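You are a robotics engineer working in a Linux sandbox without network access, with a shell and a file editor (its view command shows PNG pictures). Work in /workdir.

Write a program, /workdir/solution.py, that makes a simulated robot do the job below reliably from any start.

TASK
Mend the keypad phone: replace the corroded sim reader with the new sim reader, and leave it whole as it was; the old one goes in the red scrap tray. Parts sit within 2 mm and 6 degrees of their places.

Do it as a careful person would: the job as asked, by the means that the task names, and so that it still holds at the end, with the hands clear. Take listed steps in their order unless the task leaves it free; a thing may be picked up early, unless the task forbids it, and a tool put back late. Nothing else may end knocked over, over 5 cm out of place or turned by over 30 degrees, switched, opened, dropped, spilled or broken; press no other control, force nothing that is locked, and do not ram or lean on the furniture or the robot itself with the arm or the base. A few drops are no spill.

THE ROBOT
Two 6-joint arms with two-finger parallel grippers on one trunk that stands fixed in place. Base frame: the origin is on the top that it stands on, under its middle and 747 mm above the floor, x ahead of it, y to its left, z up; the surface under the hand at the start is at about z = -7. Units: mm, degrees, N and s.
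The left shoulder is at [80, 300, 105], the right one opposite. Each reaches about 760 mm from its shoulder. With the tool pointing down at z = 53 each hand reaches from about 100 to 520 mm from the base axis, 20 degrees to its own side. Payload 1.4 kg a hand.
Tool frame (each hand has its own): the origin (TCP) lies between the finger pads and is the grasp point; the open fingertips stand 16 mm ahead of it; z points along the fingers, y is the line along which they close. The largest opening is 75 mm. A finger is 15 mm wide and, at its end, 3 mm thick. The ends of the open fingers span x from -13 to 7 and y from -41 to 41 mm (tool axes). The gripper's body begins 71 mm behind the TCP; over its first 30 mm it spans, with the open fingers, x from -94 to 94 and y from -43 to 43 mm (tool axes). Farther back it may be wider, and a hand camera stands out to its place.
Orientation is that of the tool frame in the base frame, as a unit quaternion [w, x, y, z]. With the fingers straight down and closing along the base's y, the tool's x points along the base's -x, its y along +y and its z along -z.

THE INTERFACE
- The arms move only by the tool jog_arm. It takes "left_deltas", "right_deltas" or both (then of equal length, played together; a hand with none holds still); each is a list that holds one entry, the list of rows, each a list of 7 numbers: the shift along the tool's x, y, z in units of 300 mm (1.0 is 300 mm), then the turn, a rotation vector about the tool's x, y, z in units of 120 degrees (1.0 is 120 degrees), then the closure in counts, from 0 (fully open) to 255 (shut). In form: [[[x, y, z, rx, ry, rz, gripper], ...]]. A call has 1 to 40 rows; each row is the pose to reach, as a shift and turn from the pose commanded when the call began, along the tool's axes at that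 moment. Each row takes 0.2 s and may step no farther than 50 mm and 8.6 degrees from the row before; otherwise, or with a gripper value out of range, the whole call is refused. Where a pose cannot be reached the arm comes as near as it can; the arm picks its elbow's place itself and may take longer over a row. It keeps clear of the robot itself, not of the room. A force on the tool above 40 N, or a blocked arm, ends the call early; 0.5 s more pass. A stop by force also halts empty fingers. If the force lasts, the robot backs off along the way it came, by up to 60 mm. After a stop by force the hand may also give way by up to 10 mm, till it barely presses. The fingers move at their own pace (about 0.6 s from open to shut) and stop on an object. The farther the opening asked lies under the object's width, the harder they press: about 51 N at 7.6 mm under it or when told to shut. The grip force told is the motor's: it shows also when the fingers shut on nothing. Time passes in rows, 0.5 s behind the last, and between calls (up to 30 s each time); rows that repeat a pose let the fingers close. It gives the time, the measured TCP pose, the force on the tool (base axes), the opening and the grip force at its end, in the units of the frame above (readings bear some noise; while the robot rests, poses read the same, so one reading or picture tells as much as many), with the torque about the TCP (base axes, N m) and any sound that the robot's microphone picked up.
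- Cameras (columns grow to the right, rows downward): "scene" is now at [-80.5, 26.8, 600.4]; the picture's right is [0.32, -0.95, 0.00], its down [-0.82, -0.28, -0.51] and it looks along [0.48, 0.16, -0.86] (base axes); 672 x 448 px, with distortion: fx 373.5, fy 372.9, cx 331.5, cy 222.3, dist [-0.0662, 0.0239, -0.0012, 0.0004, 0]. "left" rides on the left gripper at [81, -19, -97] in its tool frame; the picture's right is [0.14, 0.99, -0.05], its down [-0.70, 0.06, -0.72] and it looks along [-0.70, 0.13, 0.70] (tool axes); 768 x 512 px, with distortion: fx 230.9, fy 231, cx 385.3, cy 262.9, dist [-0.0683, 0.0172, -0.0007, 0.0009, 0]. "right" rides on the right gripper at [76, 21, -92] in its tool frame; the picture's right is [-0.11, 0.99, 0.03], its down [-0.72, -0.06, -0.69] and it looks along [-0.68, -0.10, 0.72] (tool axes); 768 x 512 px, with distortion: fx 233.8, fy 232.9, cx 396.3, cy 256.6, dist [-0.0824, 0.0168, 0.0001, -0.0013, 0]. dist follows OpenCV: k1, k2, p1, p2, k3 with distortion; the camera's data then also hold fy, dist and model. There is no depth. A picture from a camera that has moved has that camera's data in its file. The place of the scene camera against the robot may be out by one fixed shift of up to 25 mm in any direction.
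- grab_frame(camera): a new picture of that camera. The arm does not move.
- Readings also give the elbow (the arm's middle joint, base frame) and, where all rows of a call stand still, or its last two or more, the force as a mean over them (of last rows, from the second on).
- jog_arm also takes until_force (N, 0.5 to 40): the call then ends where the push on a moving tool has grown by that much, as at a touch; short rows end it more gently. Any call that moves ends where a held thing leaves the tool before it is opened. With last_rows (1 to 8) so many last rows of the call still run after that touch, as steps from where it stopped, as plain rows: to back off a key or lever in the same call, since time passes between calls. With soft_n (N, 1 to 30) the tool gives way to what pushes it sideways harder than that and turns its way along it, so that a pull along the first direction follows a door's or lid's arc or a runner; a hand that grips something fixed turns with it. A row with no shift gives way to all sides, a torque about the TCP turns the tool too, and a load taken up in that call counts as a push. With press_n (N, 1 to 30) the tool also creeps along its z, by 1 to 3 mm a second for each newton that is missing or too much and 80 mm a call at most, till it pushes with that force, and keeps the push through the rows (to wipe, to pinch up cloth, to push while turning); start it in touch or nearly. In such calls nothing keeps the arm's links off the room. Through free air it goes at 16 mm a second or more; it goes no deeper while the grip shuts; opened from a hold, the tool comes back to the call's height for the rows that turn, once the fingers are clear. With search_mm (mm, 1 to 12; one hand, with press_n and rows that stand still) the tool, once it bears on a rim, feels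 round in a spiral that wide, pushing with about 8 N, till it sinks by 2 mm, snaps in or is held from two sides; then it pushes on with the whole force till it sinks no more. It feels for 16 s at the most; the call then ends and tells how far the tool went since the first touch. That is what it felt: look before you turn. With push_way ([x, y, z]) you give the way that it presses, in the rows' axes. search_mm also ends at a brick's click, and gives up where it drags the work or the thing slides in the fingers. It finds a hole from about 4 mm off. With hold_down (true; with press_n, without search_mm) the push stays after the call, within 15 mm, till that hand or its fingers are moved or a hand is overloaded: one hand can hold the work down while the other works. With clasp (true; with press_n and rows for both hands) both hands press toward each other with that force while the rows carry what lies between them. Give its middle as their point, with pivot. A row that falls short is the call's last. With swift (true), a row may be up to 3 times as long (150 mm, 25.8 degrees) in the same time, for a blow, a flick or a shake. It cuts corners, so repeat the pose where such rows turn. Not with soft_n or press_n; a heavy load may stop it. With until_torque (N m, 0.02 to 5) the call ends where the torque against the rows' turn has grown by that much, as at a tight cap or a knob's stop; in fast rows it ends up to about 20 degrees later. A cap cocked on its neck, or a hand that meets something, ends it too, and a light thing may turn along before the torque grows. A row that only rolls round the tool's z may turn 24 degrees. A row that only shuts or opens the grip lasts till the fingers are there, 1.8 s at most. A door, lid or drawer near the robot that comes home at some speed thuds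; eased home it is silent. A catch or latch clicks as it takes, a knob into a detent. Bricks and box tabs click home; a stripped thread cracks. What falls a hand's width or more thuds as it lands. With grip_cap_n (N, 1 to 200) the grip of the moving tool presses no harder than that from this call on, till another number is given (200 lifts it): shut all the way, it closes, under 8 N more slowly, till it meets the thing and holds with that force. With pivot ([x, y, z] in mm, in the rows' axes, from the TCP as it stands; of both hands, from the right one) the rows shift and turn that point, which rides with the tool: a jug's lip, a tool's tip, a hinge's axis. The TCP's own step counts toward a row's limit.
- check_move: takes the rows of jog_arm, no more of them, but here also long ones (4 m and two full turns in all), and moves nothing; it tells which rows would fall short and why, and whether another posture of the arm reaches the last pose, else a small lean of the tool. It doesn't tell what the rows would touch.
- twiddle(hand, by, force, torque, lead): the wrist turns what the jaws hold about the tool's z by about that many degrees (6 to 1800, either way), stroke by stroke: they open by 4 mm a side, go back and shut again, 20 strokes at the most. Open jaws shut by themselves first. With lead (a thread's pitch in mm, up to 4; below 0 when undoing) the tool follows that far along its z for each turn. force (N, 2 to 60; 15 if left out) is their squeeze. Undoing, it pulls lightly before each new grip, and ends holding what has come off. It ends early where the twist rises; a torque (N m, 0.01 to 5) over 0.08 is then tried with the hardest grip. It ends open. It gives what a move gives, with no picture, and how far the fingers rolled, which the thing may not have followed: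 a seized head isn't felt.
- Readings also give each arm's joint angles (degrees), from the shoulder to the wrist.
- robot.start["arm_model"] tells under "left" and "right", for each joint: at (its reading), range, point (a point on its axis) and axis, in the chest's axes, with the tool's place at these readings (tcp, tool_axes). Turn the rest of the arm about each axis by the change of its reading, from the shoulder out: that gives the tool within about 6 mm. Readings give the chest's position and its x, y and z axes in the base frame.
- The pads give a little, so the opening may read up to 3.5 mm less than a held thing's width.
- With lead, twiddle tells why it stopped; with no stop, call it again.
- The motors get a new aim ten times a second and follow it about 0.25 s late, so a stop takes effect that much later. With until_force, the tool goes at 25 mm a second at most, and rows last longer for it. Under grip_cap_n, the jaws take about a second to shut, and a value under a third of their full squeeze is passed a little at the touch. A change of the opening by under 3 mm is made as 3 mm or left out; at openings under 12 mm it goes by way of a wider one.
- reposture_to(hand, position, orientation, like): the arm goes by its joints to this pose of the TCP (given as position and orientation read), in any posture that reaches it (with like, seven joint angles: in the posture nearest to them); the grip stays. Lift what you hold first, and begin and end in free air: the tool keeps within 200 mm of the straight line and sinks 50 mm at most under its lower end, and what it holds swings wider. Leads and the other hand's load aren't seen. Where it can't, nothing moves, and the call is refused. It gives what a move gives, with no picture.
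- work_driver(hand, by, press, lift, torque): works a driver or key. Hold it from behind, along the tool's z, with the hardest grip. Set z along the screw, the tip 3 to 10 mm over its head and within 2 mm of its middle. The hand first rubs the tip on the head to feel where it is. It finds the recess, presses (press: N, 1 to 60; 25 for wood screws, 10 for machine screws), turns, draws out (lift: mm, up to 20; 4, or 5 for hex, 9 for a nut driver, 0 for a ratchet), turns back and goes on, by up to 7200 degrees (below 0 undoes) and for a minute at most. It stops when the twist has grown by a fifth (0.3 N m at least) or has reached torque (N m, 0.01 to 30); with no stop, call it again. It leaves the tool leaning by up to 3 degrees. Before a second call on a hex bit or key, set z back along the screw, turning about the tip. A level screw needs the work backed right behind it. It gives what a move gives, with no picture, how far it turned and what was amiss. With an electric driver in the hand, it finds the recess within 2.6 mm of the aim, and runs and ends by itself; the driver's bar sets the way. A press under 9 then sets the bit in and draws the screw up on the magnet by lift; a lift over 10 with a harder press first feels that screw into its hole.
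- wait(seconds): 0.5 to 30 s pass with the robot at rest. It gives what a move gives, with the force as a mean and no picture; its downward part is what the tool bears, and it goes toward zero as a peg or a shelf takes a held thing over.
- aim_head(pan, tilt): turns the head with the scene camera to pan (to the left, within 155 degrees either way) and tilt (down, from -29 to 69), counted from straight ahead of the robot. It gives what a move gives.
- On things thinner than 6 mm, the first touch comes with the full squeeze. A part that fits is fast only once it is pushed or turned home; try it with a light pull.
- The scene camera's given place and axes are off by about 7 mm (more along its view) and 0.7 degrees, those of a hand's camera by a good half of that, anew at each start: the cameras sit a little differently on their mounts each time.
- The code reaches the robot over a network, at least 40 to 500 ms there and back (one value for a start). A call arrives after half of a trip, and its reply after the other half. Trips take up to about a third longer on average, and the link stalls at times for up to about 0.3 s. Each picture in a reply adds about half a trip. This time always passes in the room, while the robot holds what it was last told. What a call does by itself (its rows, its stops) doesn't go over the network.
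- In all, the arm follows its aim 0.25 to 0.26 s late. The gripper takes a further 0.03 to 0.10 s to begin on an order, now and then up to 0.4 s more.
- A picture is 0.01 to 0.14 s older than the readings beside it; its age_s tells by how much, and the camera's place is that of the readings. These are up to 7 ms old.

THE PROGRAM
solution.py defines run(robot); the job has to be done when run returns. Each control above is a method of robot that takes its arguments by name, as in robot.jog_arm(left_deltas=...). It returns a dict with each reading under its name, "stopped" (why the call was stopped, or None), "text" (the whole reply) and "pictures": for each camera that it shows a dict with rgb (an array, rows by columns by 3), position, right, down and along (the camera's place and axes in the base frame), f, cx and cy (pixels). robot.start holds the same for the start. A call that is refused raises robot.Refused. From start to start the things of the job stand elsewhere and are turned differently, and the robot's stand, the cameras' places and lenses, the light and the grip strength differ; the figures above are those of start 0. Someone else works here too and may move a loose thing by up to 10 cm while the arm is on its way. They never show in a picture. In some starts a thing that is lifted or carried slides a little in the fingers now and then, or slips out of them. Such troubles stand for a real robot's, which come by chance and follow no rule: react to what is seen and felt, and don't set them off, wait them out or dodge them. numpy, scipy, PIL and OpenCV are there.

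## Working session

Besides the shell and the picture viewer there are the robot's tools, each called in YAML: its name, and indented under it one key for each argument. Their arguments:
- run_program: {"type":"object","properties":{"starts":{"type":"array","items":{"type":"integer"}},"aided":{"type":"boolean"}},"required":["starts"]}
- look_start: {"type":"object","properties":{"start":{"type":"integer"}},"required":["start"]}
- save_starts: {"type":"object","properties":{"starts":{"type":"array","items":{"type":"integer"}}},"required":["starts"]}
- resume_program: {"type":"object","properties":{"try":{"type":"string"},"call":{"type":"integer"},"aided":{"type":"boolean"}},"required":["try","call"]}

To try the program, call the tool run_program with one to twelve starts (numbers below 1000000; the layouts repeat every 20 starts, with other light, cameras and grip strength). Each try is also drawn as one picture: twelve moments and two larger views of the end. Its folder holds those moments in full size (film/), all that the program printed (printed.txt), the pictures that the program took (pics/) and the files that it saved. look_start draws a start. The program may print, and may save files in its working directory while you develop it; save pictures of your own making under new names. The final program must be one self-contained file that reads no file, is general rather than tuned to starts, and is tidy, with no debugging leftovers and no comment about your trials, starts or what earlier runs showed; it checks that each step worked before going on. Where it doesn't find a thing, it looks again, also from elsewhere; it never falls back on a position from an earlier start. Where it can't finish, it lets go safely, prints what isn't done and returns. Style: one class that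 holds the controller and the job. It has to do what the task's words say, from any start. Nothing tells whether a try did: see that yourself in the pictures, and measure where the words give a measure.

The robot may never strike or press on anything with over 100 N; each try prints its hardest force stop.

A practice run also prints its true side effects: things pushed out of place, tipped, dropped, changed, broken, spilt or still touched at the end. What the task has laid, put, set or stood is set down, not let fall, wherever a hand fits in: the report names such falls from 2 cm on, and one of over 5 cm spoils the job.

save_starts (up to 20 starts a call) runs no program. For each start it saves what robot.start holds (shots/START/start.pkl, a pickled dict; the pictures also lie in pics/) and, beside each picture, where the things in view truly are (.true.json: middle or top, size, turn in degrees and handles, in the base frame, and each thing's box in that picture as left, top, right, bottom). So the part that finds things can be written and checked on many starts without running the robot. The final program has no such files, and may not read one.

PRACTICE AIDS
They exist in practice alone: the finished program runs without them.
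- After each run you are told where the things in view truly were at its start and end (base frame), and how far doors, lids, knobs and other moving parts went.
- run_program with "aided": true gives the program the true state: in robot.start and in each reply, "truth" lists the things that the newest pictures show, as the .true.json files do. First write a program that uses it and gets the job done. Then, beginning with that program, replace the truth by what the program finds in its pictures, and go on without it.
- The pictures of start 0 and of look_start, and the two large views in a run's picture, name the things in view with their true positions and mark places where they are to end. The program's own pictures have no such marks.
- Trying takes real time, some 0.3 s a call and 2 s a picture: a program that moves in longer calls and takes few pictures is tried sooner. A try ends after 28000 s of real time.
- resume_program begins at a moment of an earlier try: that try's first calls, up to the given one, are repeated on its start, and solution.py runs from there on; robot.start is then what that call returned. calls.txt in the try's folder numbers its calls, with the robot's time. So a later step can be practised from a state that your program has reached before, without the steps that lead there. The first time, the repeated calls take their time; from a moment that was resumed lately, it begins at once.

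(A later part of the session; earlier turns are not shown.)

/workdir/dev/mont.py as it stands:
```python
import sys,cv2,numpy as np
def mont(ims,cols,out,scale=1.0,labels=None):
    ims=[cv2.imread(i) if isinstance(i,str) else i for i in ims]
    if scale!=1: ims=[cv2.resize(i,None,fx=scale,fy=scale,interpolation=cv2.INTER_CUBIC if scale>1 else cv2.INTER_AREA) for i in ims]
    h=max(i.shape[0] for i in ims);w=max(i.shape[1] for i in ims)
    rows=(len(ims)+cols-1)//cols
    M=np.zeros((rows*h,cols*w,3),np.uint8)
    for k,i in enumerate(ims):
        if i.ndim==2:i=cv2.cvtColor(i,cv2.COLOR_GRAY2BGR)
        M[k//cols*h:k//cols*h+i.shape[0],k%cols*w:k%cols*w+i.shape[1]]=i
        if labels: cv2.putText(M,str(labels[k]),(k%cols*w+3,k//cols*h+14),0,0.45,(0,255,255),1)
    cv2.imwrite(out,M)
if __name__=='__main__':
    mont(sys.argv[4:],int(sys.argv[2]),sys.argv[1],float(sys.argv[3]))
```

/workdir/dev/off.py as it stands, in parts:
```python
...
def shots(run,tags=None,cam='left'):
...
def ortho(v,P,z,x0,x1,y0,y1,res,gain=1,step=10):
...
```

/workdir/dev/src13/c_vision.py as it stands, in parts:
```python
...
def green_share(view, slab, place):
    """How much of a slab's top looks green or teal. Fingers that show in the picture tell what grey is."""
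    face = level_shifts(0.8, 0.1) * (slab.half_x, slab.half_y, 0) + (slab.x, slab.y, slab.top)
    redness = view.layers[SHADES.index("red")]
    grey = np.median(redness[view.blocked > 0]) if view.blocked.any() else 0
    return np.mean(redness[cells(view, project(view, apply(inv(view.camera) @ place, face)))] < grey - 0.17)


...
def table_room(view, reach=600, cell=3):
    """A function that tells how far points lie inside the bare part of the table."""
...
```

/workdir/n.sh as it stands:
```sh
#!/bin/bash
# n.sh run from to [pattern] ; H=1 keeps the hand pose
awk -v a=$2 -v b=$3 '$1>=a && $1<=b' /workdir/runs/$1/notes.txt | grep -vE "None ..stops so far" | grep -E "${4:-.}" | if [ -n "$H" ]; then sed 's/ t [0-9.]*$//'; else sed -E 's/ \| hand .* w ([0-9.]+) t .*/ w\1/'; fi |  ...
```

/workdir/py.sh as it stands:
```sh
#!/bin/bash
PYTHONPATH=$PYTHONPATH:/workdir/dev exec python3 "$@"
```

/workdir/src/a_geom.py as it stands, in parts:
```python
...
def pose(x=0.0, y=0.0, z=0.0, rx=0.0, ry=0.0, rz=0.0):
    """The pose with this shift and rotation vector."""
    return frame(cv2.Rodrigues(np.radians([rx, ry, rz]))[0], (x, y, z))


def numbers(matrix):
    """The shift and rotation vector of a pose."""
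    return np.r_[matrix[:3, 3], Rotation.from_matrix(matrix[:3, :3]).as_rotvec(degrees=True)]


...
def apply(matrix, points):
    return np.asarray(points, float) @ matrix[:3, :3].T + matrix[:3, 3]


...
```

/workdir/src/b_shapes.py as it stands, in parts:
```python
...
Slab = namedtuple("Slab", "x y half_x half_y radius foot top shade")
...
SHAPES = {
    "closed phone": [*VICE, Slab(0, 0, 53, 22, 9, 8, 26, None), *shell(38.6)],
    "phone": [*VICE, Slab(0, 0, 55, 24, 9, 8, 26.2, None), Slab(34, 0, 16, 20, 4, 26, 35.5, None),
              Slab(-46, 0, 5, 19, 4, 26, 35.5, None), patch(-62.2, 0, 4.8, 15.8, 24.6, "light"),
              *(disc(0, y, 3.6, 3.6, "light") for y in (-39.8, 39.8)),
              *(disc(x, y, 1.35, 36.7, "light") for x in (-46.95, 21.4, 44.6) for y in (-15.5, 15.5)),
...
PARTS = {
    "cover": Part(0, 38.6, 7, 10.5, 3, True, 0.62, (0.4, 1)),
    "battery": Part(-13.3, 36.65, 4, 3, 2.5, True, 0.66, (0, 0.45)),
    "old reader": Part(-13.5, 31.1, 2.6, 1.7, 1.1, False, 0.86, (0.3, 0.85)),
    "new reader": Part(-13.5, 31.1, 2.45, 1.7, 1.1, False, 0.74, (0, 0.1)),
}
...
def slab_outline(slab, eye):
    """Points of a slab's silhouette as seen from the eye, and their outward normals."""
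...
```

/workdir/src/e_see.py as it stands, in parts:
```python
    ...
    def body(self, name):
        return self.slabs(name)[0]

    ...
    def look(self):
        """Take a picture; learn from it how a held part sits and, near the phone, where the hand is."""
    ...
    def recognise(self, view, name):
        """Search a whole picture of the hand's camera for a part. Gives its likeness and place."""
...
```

View /workdir/v/a.png

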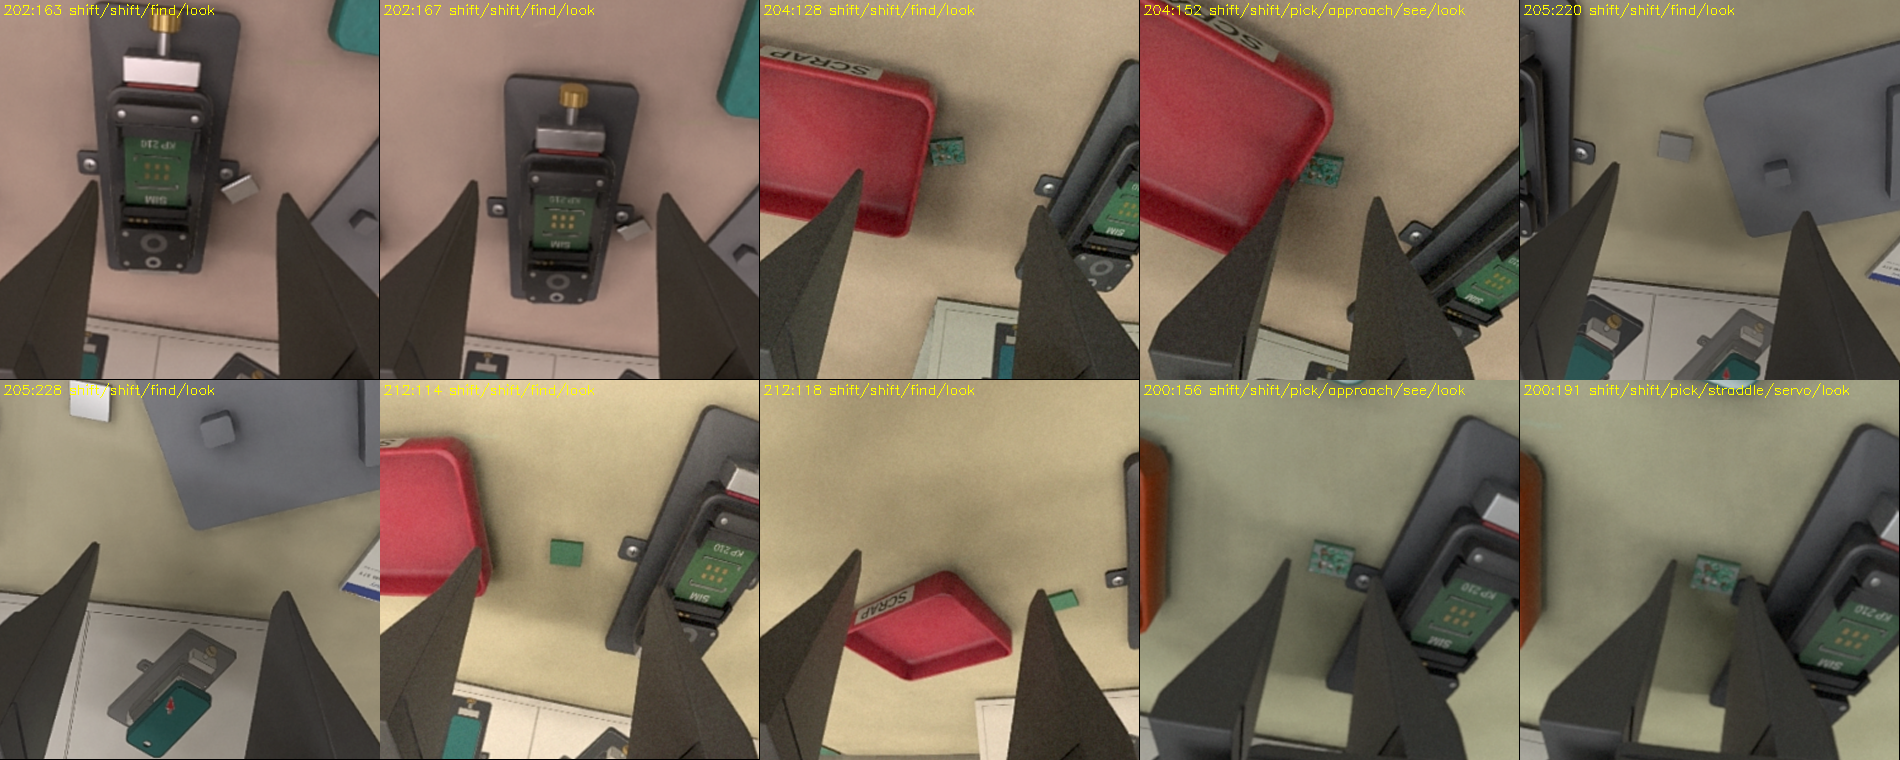

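```bash
cd /workdir && cat dev/held.py; ./py.sh dev/held.py slide 11 12 13 14 | cut -c1-200 | head -50; a=$(grep -h "fitted battery" runs/012_start15/notes.txt | tail -1| cut -d' ' -f1); H=1 ./n.sh 012_start15 $a 999 "TROUBLE| grip |entry|sunk|hold|held|recog" | cut -c1-200 | head -14
```

```text
import sys,glob,re,numpy as np
np.set_printoptions(precision=1,suppress=True,linewidth=200)
for f in sorted(sum((glob.glob(f'/workdir/runs/{int(n):03d}_*/notes.txt') for n in sys.argv[2:]),[])):
    G=[]
    for l in open(f):
        w=l.split()
        if w[1]=='grip':name=l.split('grip ')[1].split(' |')[0].rsplit(' ',2)[0]
        V=[np.array(x.split(),float) for x in re.findall(r'\[([-0-9. ]+)\]',l)]
        if w[1]=='hold':G.append((name,w[0],V[0],[]))
        if w[1]=='held':G[-1][3].append(np.r_[float(w[2]),V[0],V[1]])
    for name,i,h,R in G:
        R=np.array(R)
        if sys.argv[1] in name or sys.argv[1]=='all' or (sys.argv[1]=='slide' and (np.ptp(R[:,[1,3,5]],axis=0)>(1.2,.8,3)).any()):
            print(f.split('/')[3],i,name,'hold',h[[0,2,4]],'share',R[:,0].min(),'x',R[:,1],'z',R[:,3],'p',R[:,5])
011_start0 251 cover hold [0.1 6.4 0.2] share 0.65 x [-0.9  0.1  0.1  0.1  0.1 -1.  -0.9 -0.9 -1.  -1.1] z [7.2 6.8 7.  7.  6.9 7.3 7.2 7.2 7.2 7.7] p [ 0.1  0.6  0.7  0.7  0.7  0.1  0.1  0.1  0.1 -0.
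011_start1 304 cover hold [ 0.1  7.7 -0.6] share 0.7 x [-0.9 -0.9 -1.1 -1.1 -1.  -0.9 -1.  -1.  -1.2] z [7.  7.3 7.2 7.6 7.5 7.  7.2 7.4 7.9] p [-0.6 -0.5 -0.6 -0.5 -0.4 -0.6 -0.6 -0.5 -0.8]
011_start3 40 cover hold [0.4 5.  0.6] share 0.78 x [0.4 0.5 0.6] z [5.2 4.5 4. ] p [ 0.4 -0.5 -0.7]
011_start3 217 battery hold [ 0.5  4.4 -0.7] share 0.8 x [-1.6 -1.3 -1.6 -1.1 -1.1 -0.9] z [4.7 4.4 4.7 4.3 4.3 4.6] p [-0.1 -0.6  0.4 -0.9 -0.8 -2.7]
011_start3 266 cover hold [-0.3  6.9 -0.1] share 0.81 x [0.5 0.2 0.2 0.2 0.1 0.1 0.2 0.2 0.2 0.2 0.2 0.1] z [6.  7.2 7.2 7.2 7.2 7.1 6.9 7.1 6.8 7.  6.9 7.3] p [-0.9 -0.1 -0.1 -0.1 -0.1 -0.2 -0.2 -0.1
011_start9 286 cover hold [ 0.8  7.2 -0.2] share 0.64 x [3.4 3.2 3.2 3.2 3.2 3.2 3.3 5.5] z [6.8 7.3 7.2 7.2 6.9 7.2 7.1 6.8] p [-0.7 -0.4 -0.5 -0.4 -0.5 -0.5 -0.5 -0.8]
012_start10 216 battery hold [-0.8  4.   0.6] share 0.72 x [-1.3 -1.1 -1.4 -0.9 -1.4 -0.8 -1.3 -0.9 -0.9] z [4.  3.7 4.  3.8 4.  3.7 4.  3.7 3.9] p [ 1.4  0.7  1.7  0.7  2.   0.8  2.1  0.9 -1. ]
012_start12 298 cover hold [-0.5  7.  -0.1] share 0.75 x [-0.7 -0.8 -1.  -0.7 -0.5 -0.8 -0.7 -0.3 -0.8] z [6.9 7.2 7.6 7.1 6.2 6.9 7.1 6.  7.6] p [ 0.   0.   0.3  0.  -0.7 -0.1 -0.  -0.8 -0.7]
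012_start14 267 cover hold [0.1 6.7 0.1] share 0.76 x [0.8 0.6 0.6 0.7 0.8 0.7 0.7 0.7 0.6 0.5] z [6.3 6.8 6.7 6.6 6.1 6.6 6.2 6.5 6.3 7. ] p [-0.   0.  -0.1 -0.1 -0.2 -0.1 -0.3 -0.2 -0.2 -0.3]
012_start15 239 cover hold [-0.5  6.3 -0.1] share 0.71 x [-0.7  0.6  0.6 -0.7 -0.8 -0.7] z [7.  7.  6.9 7.2 7.1 7.1] p [-0.5  0.2  0.2 -0.4 -0.5 -0.5]
012_start16 156 new reader hold [0.3 2.3 0. ] share 0.73 x [0.1 0.1 0.7 0.7 0.6 0.6 0.6] z [2.4 2.3 2.  2.  2.  2.  2. ] p [-3.5 -2.6  0.7  0.5  0.7  0.5  0.5]
012_start17 37 cover hold [ 1.2  5.9 -0.1] share 0.75 x [1.5 1.6 1.7] z [5.7 5.2 4.7] p [-0.4 -1.2 -1.7]
012_start17 196 battery hold [ 0.4  4.1 -0.3] share 0.66 x [-0.5 -0.6 -2.3 -0.6 -2.3 -0.6 -0.6 -0.3 -2.2 -0.6 -2.2 -2.1 -1.9 -1.8] z [3.2 3.4 3.9 3.3 3.9 3.4 3.3 3.2 3.9 3.4 3.9 3.9 3.6 3.5] p [-0.6 -
012_start17 275 cover hold [-0.   7.  -0.1] share 0.78 x [1.4 0.8 0.9 0.9 0.9 1.  1.  0.9] z [5.  6.4 6.3 6.3 6.4 5.9 6.  6.5] p [-1.3 -0.4 -0.4 -0.5 -0.4 -0.5 -0.5 -1.2]
012_start2 260 cover hold [0.2 6.2 0.2] share 0.81 x [ 0.1 -0.2 -0.2 -0.2 -0.1 -0.1 -0.1 -0.1 -0.2 -0.3] z [5.3 6.  5.9 5.8 5.5 5.6 5.8 5.5 5.6 6.2] p [ 0.1  0.4  0.3  0.3  0.3  0.3  0.3  0.3  0.3 -1.
012_start7 36 cover hold [ 0.7  7.2 -0.2] share 0.76 x [0.6 0.9 1. ] z [7.3 6.5 6.1] p [-0.5 -1.1 -1.4]
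012_start7 269 cover hold [-0.8  6.7  0.1] share 0.78 x [1.1 0.6 0.7 0.6 0.7 0.6 0.5] z [5.1 6.5 6.4 6.4 5.8 6.  6.5] p [-0.4  0.3  0.2  0.3  0.1  0.2 -0.6]
012_start8 234 cover hold [-0.1  6.1 -0.1] share 0.72 x [-0.3 -0.5 -0.5 -0.5 -0.4 -0.4 -0.4 -0.6] z [5.9 6.6 6.5 6.5 6.1 6.2 6.2 7. ] p [-0.5 -0.2 -0.2 -0.2 -0.3 -0.2 -0.3 -0.7]
013_start101 214 battery hold [ 0.4  3.9 -0.2] share 0.62 x [ 0.9 -1.  -1.2  0.9  0.6  0.6  0.6  0.7  0.6  0.7  1.  -0.4] z [2.8 3.4 3.6 2.9 3.  3.1 3.  3.  3.1 3.  2.9 3.4] p [-0.6 -4.9 -3.7 -1.1  0.
013_start103 37 cover hold [0.5 7.3 0.2] share 0.82 x [0.5 0.4 0.6] z [7.4 7.4 6.5] p [-0.  -0.4 -0.9]
013_start103 238 cover hold [0.2 6.8 0.3] share 0.84 x [0.9 0.6 0.6 0.6 0.6 0.7 0.8 0.8 0.7] z [5.4 6.5 6.5 6.5 6.1 6.5 6.1 6.3 6.7] p [-0.5  0.3  0.2  0.2  0.1  1.   0.9  0.9 -0.7]
013_start106 142 new reader hold [-1.   2.3  0.5] share 0.74 x [-1.5 -1.5 -0.8 -0.9 -0.9 -0.9] z [2.7 2.8 2.1 2.3 2.3 2.4] p [-3.  -2.6  0.1  0.1  0.1  0.1]
013_start106 245 cover hold [0.1 6.9 0.2] share 0.75 x [-0.2  1.4 -0.3 -0.3 -0.2 -0.3 -0.2 -0.4] z [6.9 6.6 7.1 7.1 7.  7.  7.  7.5] p [ 0.1  1.1  0.1  0.1  0.1  0.   0.1 -0.3]
013_start109 101 old reader hold [-0.4  2.3 -0.7] share 0.61 x [-0.1 -0.9 -0.8] z [2.4 2.7 2.7] p [-1.2 -4.3 -4.2]
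013_start109 232 cover hold [ 0.7  6.9 -0.1] share 0.7 x [2.5 2.4 2.5 2.7 2.8 2.7 2.7 2.8 3.8] z [7.  7.4 7.1 6.4 6.4 6.3 6.5 6.3 6.5] p [-0.3 -0.2 -0.4 -0.9 -0.1 -0.1 -0.  -0.2 -0.9]
013_start113 233 battery hold [-0.8  4.1  0.1] share 0.73 x [-0.8 -0.7 -0.8 -0.7 -0.7 -0.5 -2. ] z [3.5 3.5 3.6 3.5 3.5 3.4 4. ] p [ 1.1  0.8  1.4  1.2  1.2  0.6 -1.4]
013_start122 33 cover hold [1.  6.4 0.4] share 0.76 x [1.  1.2 1.1] z [6.7 5.8 6.2] p [ 0.1 -0.6 -0.3]
013_start122 192 battery hold [-0.3  4.3 -0.3] share 0.69 x [-1.1 -1.  -1.4 -1.3 -0.7 -1.3 -1.2 -0.7 -0.1] z [3.8 3.8 4.2 4.  3.7 4.  4.  3.6 4.6] p [ 0.5  0.2  1.2  1.3 -0.4  1.3  1.2  0.1 -1.8]
013_start122 250 cover hold [-0.4  7.1  0.4] share 0.78 x [-0.7 -1.  -0.9 -0.9 -0.9 -0.9 -1.  -1.1] z [6.1 7.  6.8 6.7 6.3 6.4 6.6 7.2] p [ 0.1  0.5  0.4  0.3  0.2  0.3  0.2 -0.5]
013_start127 245 cover hold [0.5 6.7 0.1] share 0.81 x [1.7 1.5 1.5 1.5 1.6 1.5 1.4 1.6 1.5 1.4 1.4 1.3] z [5.5 6.1 6.  6.  6.  6.  6.  5.8 6.  6.1 6.  6.3] p [-0.1  0.3  0.3  0.3  0.3  0.3  0.3  0.1 
013_start137 39 cover hold [ 1.1  6.8 -0.1] share 0.66 x [ 1.1 -1.9  0.5] z [6.8 5.3 3.4] p [-0.3 -0.4 -0.3]
013_start19 259 cover hold [-0.2  6.7 -0.1] share 0.64 x [-0.2 -0.2 -0.3 -0.4 -0.3 -1.4 -1.5 -1.4 -1.5 -0.4] z [6.3 6.4 6.6 6.7 6.6 6.8 6.9 6.8 6.9 7. ] p [ 0.4  0.1  0.2  0.3  0.2 -0.4 -0.4 -0.4 -0.4
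014_start205 167 old reader hold [ 0.4  1.8 -0.6] share 0.79 x [-0.3 -0.3  0.3] z [2.  2.1 1.8] p [-3.6 -3.8 -0.6]
014_start210 42 cover hold [-3.5  7.6  0.1] share 0.68 x [-3.5 -3.4 -3.1] z [7.7 7.  5.1] p [ 0.1 -0.4 -1.1]
014_start210 302 cover hold [-0.3  7.  -0.2] share 0.74 x [ 0.1 -0.   0.  -0.   0.1  0.1  0.1  0.1 -0. ] z [6.2 6.6 6.5 6.6 6.2 6.4 6.2 6.3 7. ] p [-0.1  0.1 -0.1 -0.1 -0.1 -0.1 -0.1 -0.1 -0.6]
014_start216 148 new reader hold [-0.6  2.6 -0.2] share 0.63 x [-0.6  0.1] z [2.9 2.5] p [-3.8 -0.8]
014_start216 185 new reader hold [-0.2  2.9  0.2] share 0.63 x [-1.5 -1.4 -0.5 -0.6 -0.6 -0.5 -0.7 -0.6 -0.5] z [3.2 3.2 2.8 2.8 2.8 2.7 3.  2.8 2.7] p [-3.2 -3.8  0.   0.6  0.4 -0.2  0.2 -0.1 -0. ]
014_start216 326 cover hold [ 0.2  6.8 -0.3] share 0.77 x [ 0.3  0.2  0.1  0.1  0.2  0.1 -0.2] z [6.6 7.2 7.3 7.3 7.  7.2 7.8] p [-1.1 -0.7 -0.5 -0.6 -0.7 -0.7 -2.3]
014_start218 223 battery hold [0.2 4.1 0. ] share 0.7 x [-0.8 -2.4 -1.  -1.  -1.  -1.1 -2.2 -1.7] z [2.9 3.6 3.2 3.3 3.2 3.3 3.5 3.5] p [-0.1 -4.   0.5  0.7  0.6  0.6 -4.3 -1. ]
014_start218 331 cover hold [-0.4  4.8 -0.3] share 0.74 x [-0.2 -0.2 -0.2 -0.3 -0.2 -0.2 -0.3 -0.4] z [4.3 4.6 4.7 4.9 4.7 4.4 4.6 5.2] p [-0.5 -0.5 -0.3 -0.3 -0.3 -0.4 -0.4 -1.3]
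238 grip cover 49.96 7 | hand [39.26 120.24 4.86 0.21 0.15 0.46] F [2.0, -1.0, 0.0] w 49.60
239 hold [-0.47 0.62 6.32 -0.21 -0.14 0.05] | hand [39.26 120.24 4.86 0.21 0.15 0.46] F [2.0, -1.0, 0.0] w 49.60
239 held 0.79 [-0.73 -0.19 6.95 -0.01 -0.53 -0.03] free [-0.77 -0.20 7.03 -0.04 -0.49 -0.04] | hand [39.26 120.24 4.86 0.21 0.15 0.46] F [2.0, -1.0, 0.0] w 49.60
241 held 0.81 [0.62 -0.17 6.98 0.27 0.24 0.16] free [0.59 -0.20 7.07 0.38 0.26 0.16] | hand [39.14 120.20 49.37 0.52 0.39 0.47] F [2.1, -1.3, -0.4] w 49.60
244 held 0.71 [0.55 -0.17 6.87 0.17 0.19 0.13] free [0.51 -0.19 7.03 0.22 0.24 0.15] | hand [2.13 1.08 50.85 -1.13 -0.85 -0.13] F [0.1, 0.4, -1.8] w 49.60
247 held 0.81 [-0.71 -0.22 7.15 -0.05 -0.44 -0.04] free [-0.77 -0.27 7.42 0.01 -0.32 -0.01] | hand [-0.71 0.36 46.57 -0.90 -0.31 0.02] F [-0.2, 1.1, -0.2] w 49.60
251 held 0.77 [-0.75 -0.24 7.12 -0.04 -0.48 -0.05] free [-0.79 -0.27 7.35 -0.03 -0.37 -0.02] | hand [1.36 -0.98 46.83 -0.82 0.24 0.04] F [-0.9, 1.4, -1.1] w 49.60
254 held 0.80 [-0.72 -0.22 7.12 -0.04 -0.47 -0.07] free [-0.76 -0.25 7.32 -0.03 -0.35 -0.04] | hand [0.73 0.26 45.05 -0.20 0.59 0.07] F [-0.8, 0.2, -0.3] w 49.60
255 ! shift/fit/lower_into_seat/servo/settle/step_joints stopped in row 9 (left hand): the held thing left the tool; the commanded pose is now the measured one ['stopped in row 9 (left hand): the held
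260 TROUBLE cover the cover slipped out of the fingers | hand [0.22 0.37 45.49 0.04 0.04 0.25] F [-1.4, 1.6, -1.2] w 0.00
270 recognise cover [0.93 0.73 0.65 0.42 0.40 0.36 0.33 0.32 0.00] [-0.36 0.33 40.90 -0.15 -0.14 -0.33] | hand [-13.77 -0.26 59.59 -0.01 -0.32 -0.12] F [-0.5, 0.3, -1.0] w 75.10
283 grip cover 49.96 7 | hand [-0.26 0.13 35.06 -0.22 0.02 -0.17] F [-2.9, 2.5, -1.1] w 49.60
284 hold [-0.02 0.18 5.73 0.22 0.03 -0.16] | hand [-0.27 0.13 35.11 -0.22 -0.03 -0.18] F [-2.9, 2.5, -1.1] w 49.60
284 held 0.90 [0.08 -0.21 5.76 0.17 -0.24 -0.12] free [0.08 -0.22 5.76 0.29 -0.25 -0.12] | hand [-0.27 0.13 35.11 -0.22 -0.03 -0.18] F [-2.9, 2.5, -1.1] w 49.60
```

```bash
cd /workdir; cat > dev/t16.py <<'E'
from off import *
import off
A=SHAPES['old reader'];B=[Slab(0,0,8,9.5,0.3,-3.7,0,'teal')]
PARTS['old reader']=PARTS['old reader']._replace(green=(0.3,1))
for r,idx in [('014_start212',[114,118,122,126,138,146,150]),('014_start204',[128,132,136,144,148,152]),('014_start200',[152,156]),('014_start202',[163,167,175,191]),('014_start205',[220,228])]:
    for j in shots(r,idx):
        v=j.look();j.places.pop('old reader',None);out=[]
        for sh in (A,B):
            SHAPES['old reader']=sh;l,p=j.recognise(v,'old reader');out+=[round(l,2),round(green_share(v,j.body('old reader'),p),2),np.round(numbers(p)).astype(int)]
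        print(r,j.i,*out,flush=True)
E
./py.sh dev/t16.py
```

```text
014_start212 114 0.66 0.81 [ 1  5 24 -1 -4 -2] 1.0 1.0 [  9 -80  10   1   3   9]
014_start212 118 0.0 0.0 [-66   4  30   1   1   1] 1.0 0.98 [ -1 -78  14   1   3   9]
014_start212 122 0.76 1.0 [  9 -80  11   1  -1   9] 1.0 1.0 [ 10 -80   9   1   2   9]
014_start212 126 0.5 1.0 [  7 -76  10   2  -1   8] 1.0 1.0 [ 11 -78   6   1   1   8]
014_start212 138 0.7 0.39 [14  1 21 -2  6 -3] 0.46 1.0 [ 22  20  11  -8   0 -87]
014_start212 146 0.71 0.31 [-192    0    9   -3    4   -2] 0.51 0.99 [-114   93   34   -5    1  -88]
014_start212 150 0.79 0.37 [-197   -1   14   -4    4   -3] 0.37 1.0 [-196   70   24    0   -1   -2]
014_start204 128 0.81 0.74 [ -17 -108   13    1   -1   20] 0.84 0.74 [ -13 -108    5    0   -4   19]
014_start204 132 0.79 0.74 [ -18 -109   15   -3    4   19] 0.73 0.76 [ -14 -108    7    0    0   20]
014_start204 136 0.74 0.98 [-11 -15  36   5   3   5] 0.46 1.0 [-148  -45   37   -3    1  -89]
014_start204 144 0.73 0.98 [-4  2 30  2  0  0] 0.0 0.0 [ -40 -213   25    0    1    0]
014_start204 148 0.89 0.74 [ -11 -106    5   -1    2   18] 0.79 0.74 [ -11 -107    4    1    2   18]
014_start204 152 0.7 0.98 [ 1  9 25 -1 -3 -1] 0.64 0.76 [  -7 -105    0   -8    6  -69]
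014_start200 152 0.93 0.59 [ -4 -57   0   2  -1   6] 0.5 0.52 [-20 -59  24   2   3 -83]
014_start200 156 0.96 0.59 [ -4 -56   1   0  -2   5] 0.74 0.59 [ -6 -57   4   2   3   7]
014_start202 163 0.99 0.65 [   9 -178    9   -1    0   29] 0.8 0.66 [  14 -185    2   -3   -1   29]
014_start202 167 0.96 0.64 [   8 -177   10    0    0   29] 0.73 0.61 [  20 -190   -3   -2    0   28]
014_start202 175 0.83 0.42 [26 -1 11  3  5  5] 0.6 1.0 [-101  106   27   -4   -2  -90]
014_start202 191 0.9 0.55 [  -7 -180   19    2    0   30] 0.94 0.43 [  28 -183   -3    0    4   27]
014_start205 220 0.0 0.0 [-20  91   8   0  -1   4] 0.37 1.0 [-115   96   10    0    0    0]
014_start205 228 0.0 0.0 [  7 276   4   0   0   0] 0.46 0.89 [-10  -4  28  11  -3   5]
```

```bash
cd /workdir && cat > dev/t17.py <<'E'
from off import *
ims=[]
for r,i,name,P in [('014_start214',560,'cover',pose(-53,47,15,rz=3)),('014_start214',564,'cover',pose(-53,47,15,rz=3)),('014_start214',452,'cover',pose(-49,53,15,rz=3)),('014_start204',128,'old reader',pose(-11,-107,4,rz=19)),('014_start204',152,'old reader',pose(-11,-107,4,rz=19)),('014_start200',152,'old reader',pose(-4,-57,4,rz=6)),('014_start200',156,'old reader',pose(-4,-57,4,rz=6)),('014_start202',163,'new reader',pose(8,49,4,rz=37))]:
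    j=shots(r,[i])[0];v=j.look();room=table_room(v)
    pts,nrm=slab_outline(j.body(name),np.zeros(3));rim=apply(P,pts+6*nrm)
    ways=np.array([apply(pose(rz=t),(25,0,0)) for t in range(0,360,15)])
    sc=np.minimum(room(rim+ways[:,None]),10).mean(1);w=ways[sc.argmax()]
    im=ortho(v,np.eye(4),0,-150,150,-170,130,1.5,step=0)
    xs=np.arange(-150,150,1/1.5);ys=np.arange(130,-170,-1/1.5);m=room(np.stack(np.meshgrid(xs,ys),-1))>0
    im[m]=im[m]*0.7+np.array([0,70,0]);f=lambda p:(int((p[0]+150)*1.5),int((130-p[1])*1.5))
    cv2.arrowedLine(im,f(P[:3,3]),f(P[:3,3]+w),(0,0,255),2);ims.append(im)
cv2.imwrite('v/a.png',np.vstack([np.hstack(ims[:4]),np.hstack(ims[4:])]))
E
./py.sh dev/t17.py
```

```text
(no output)
```

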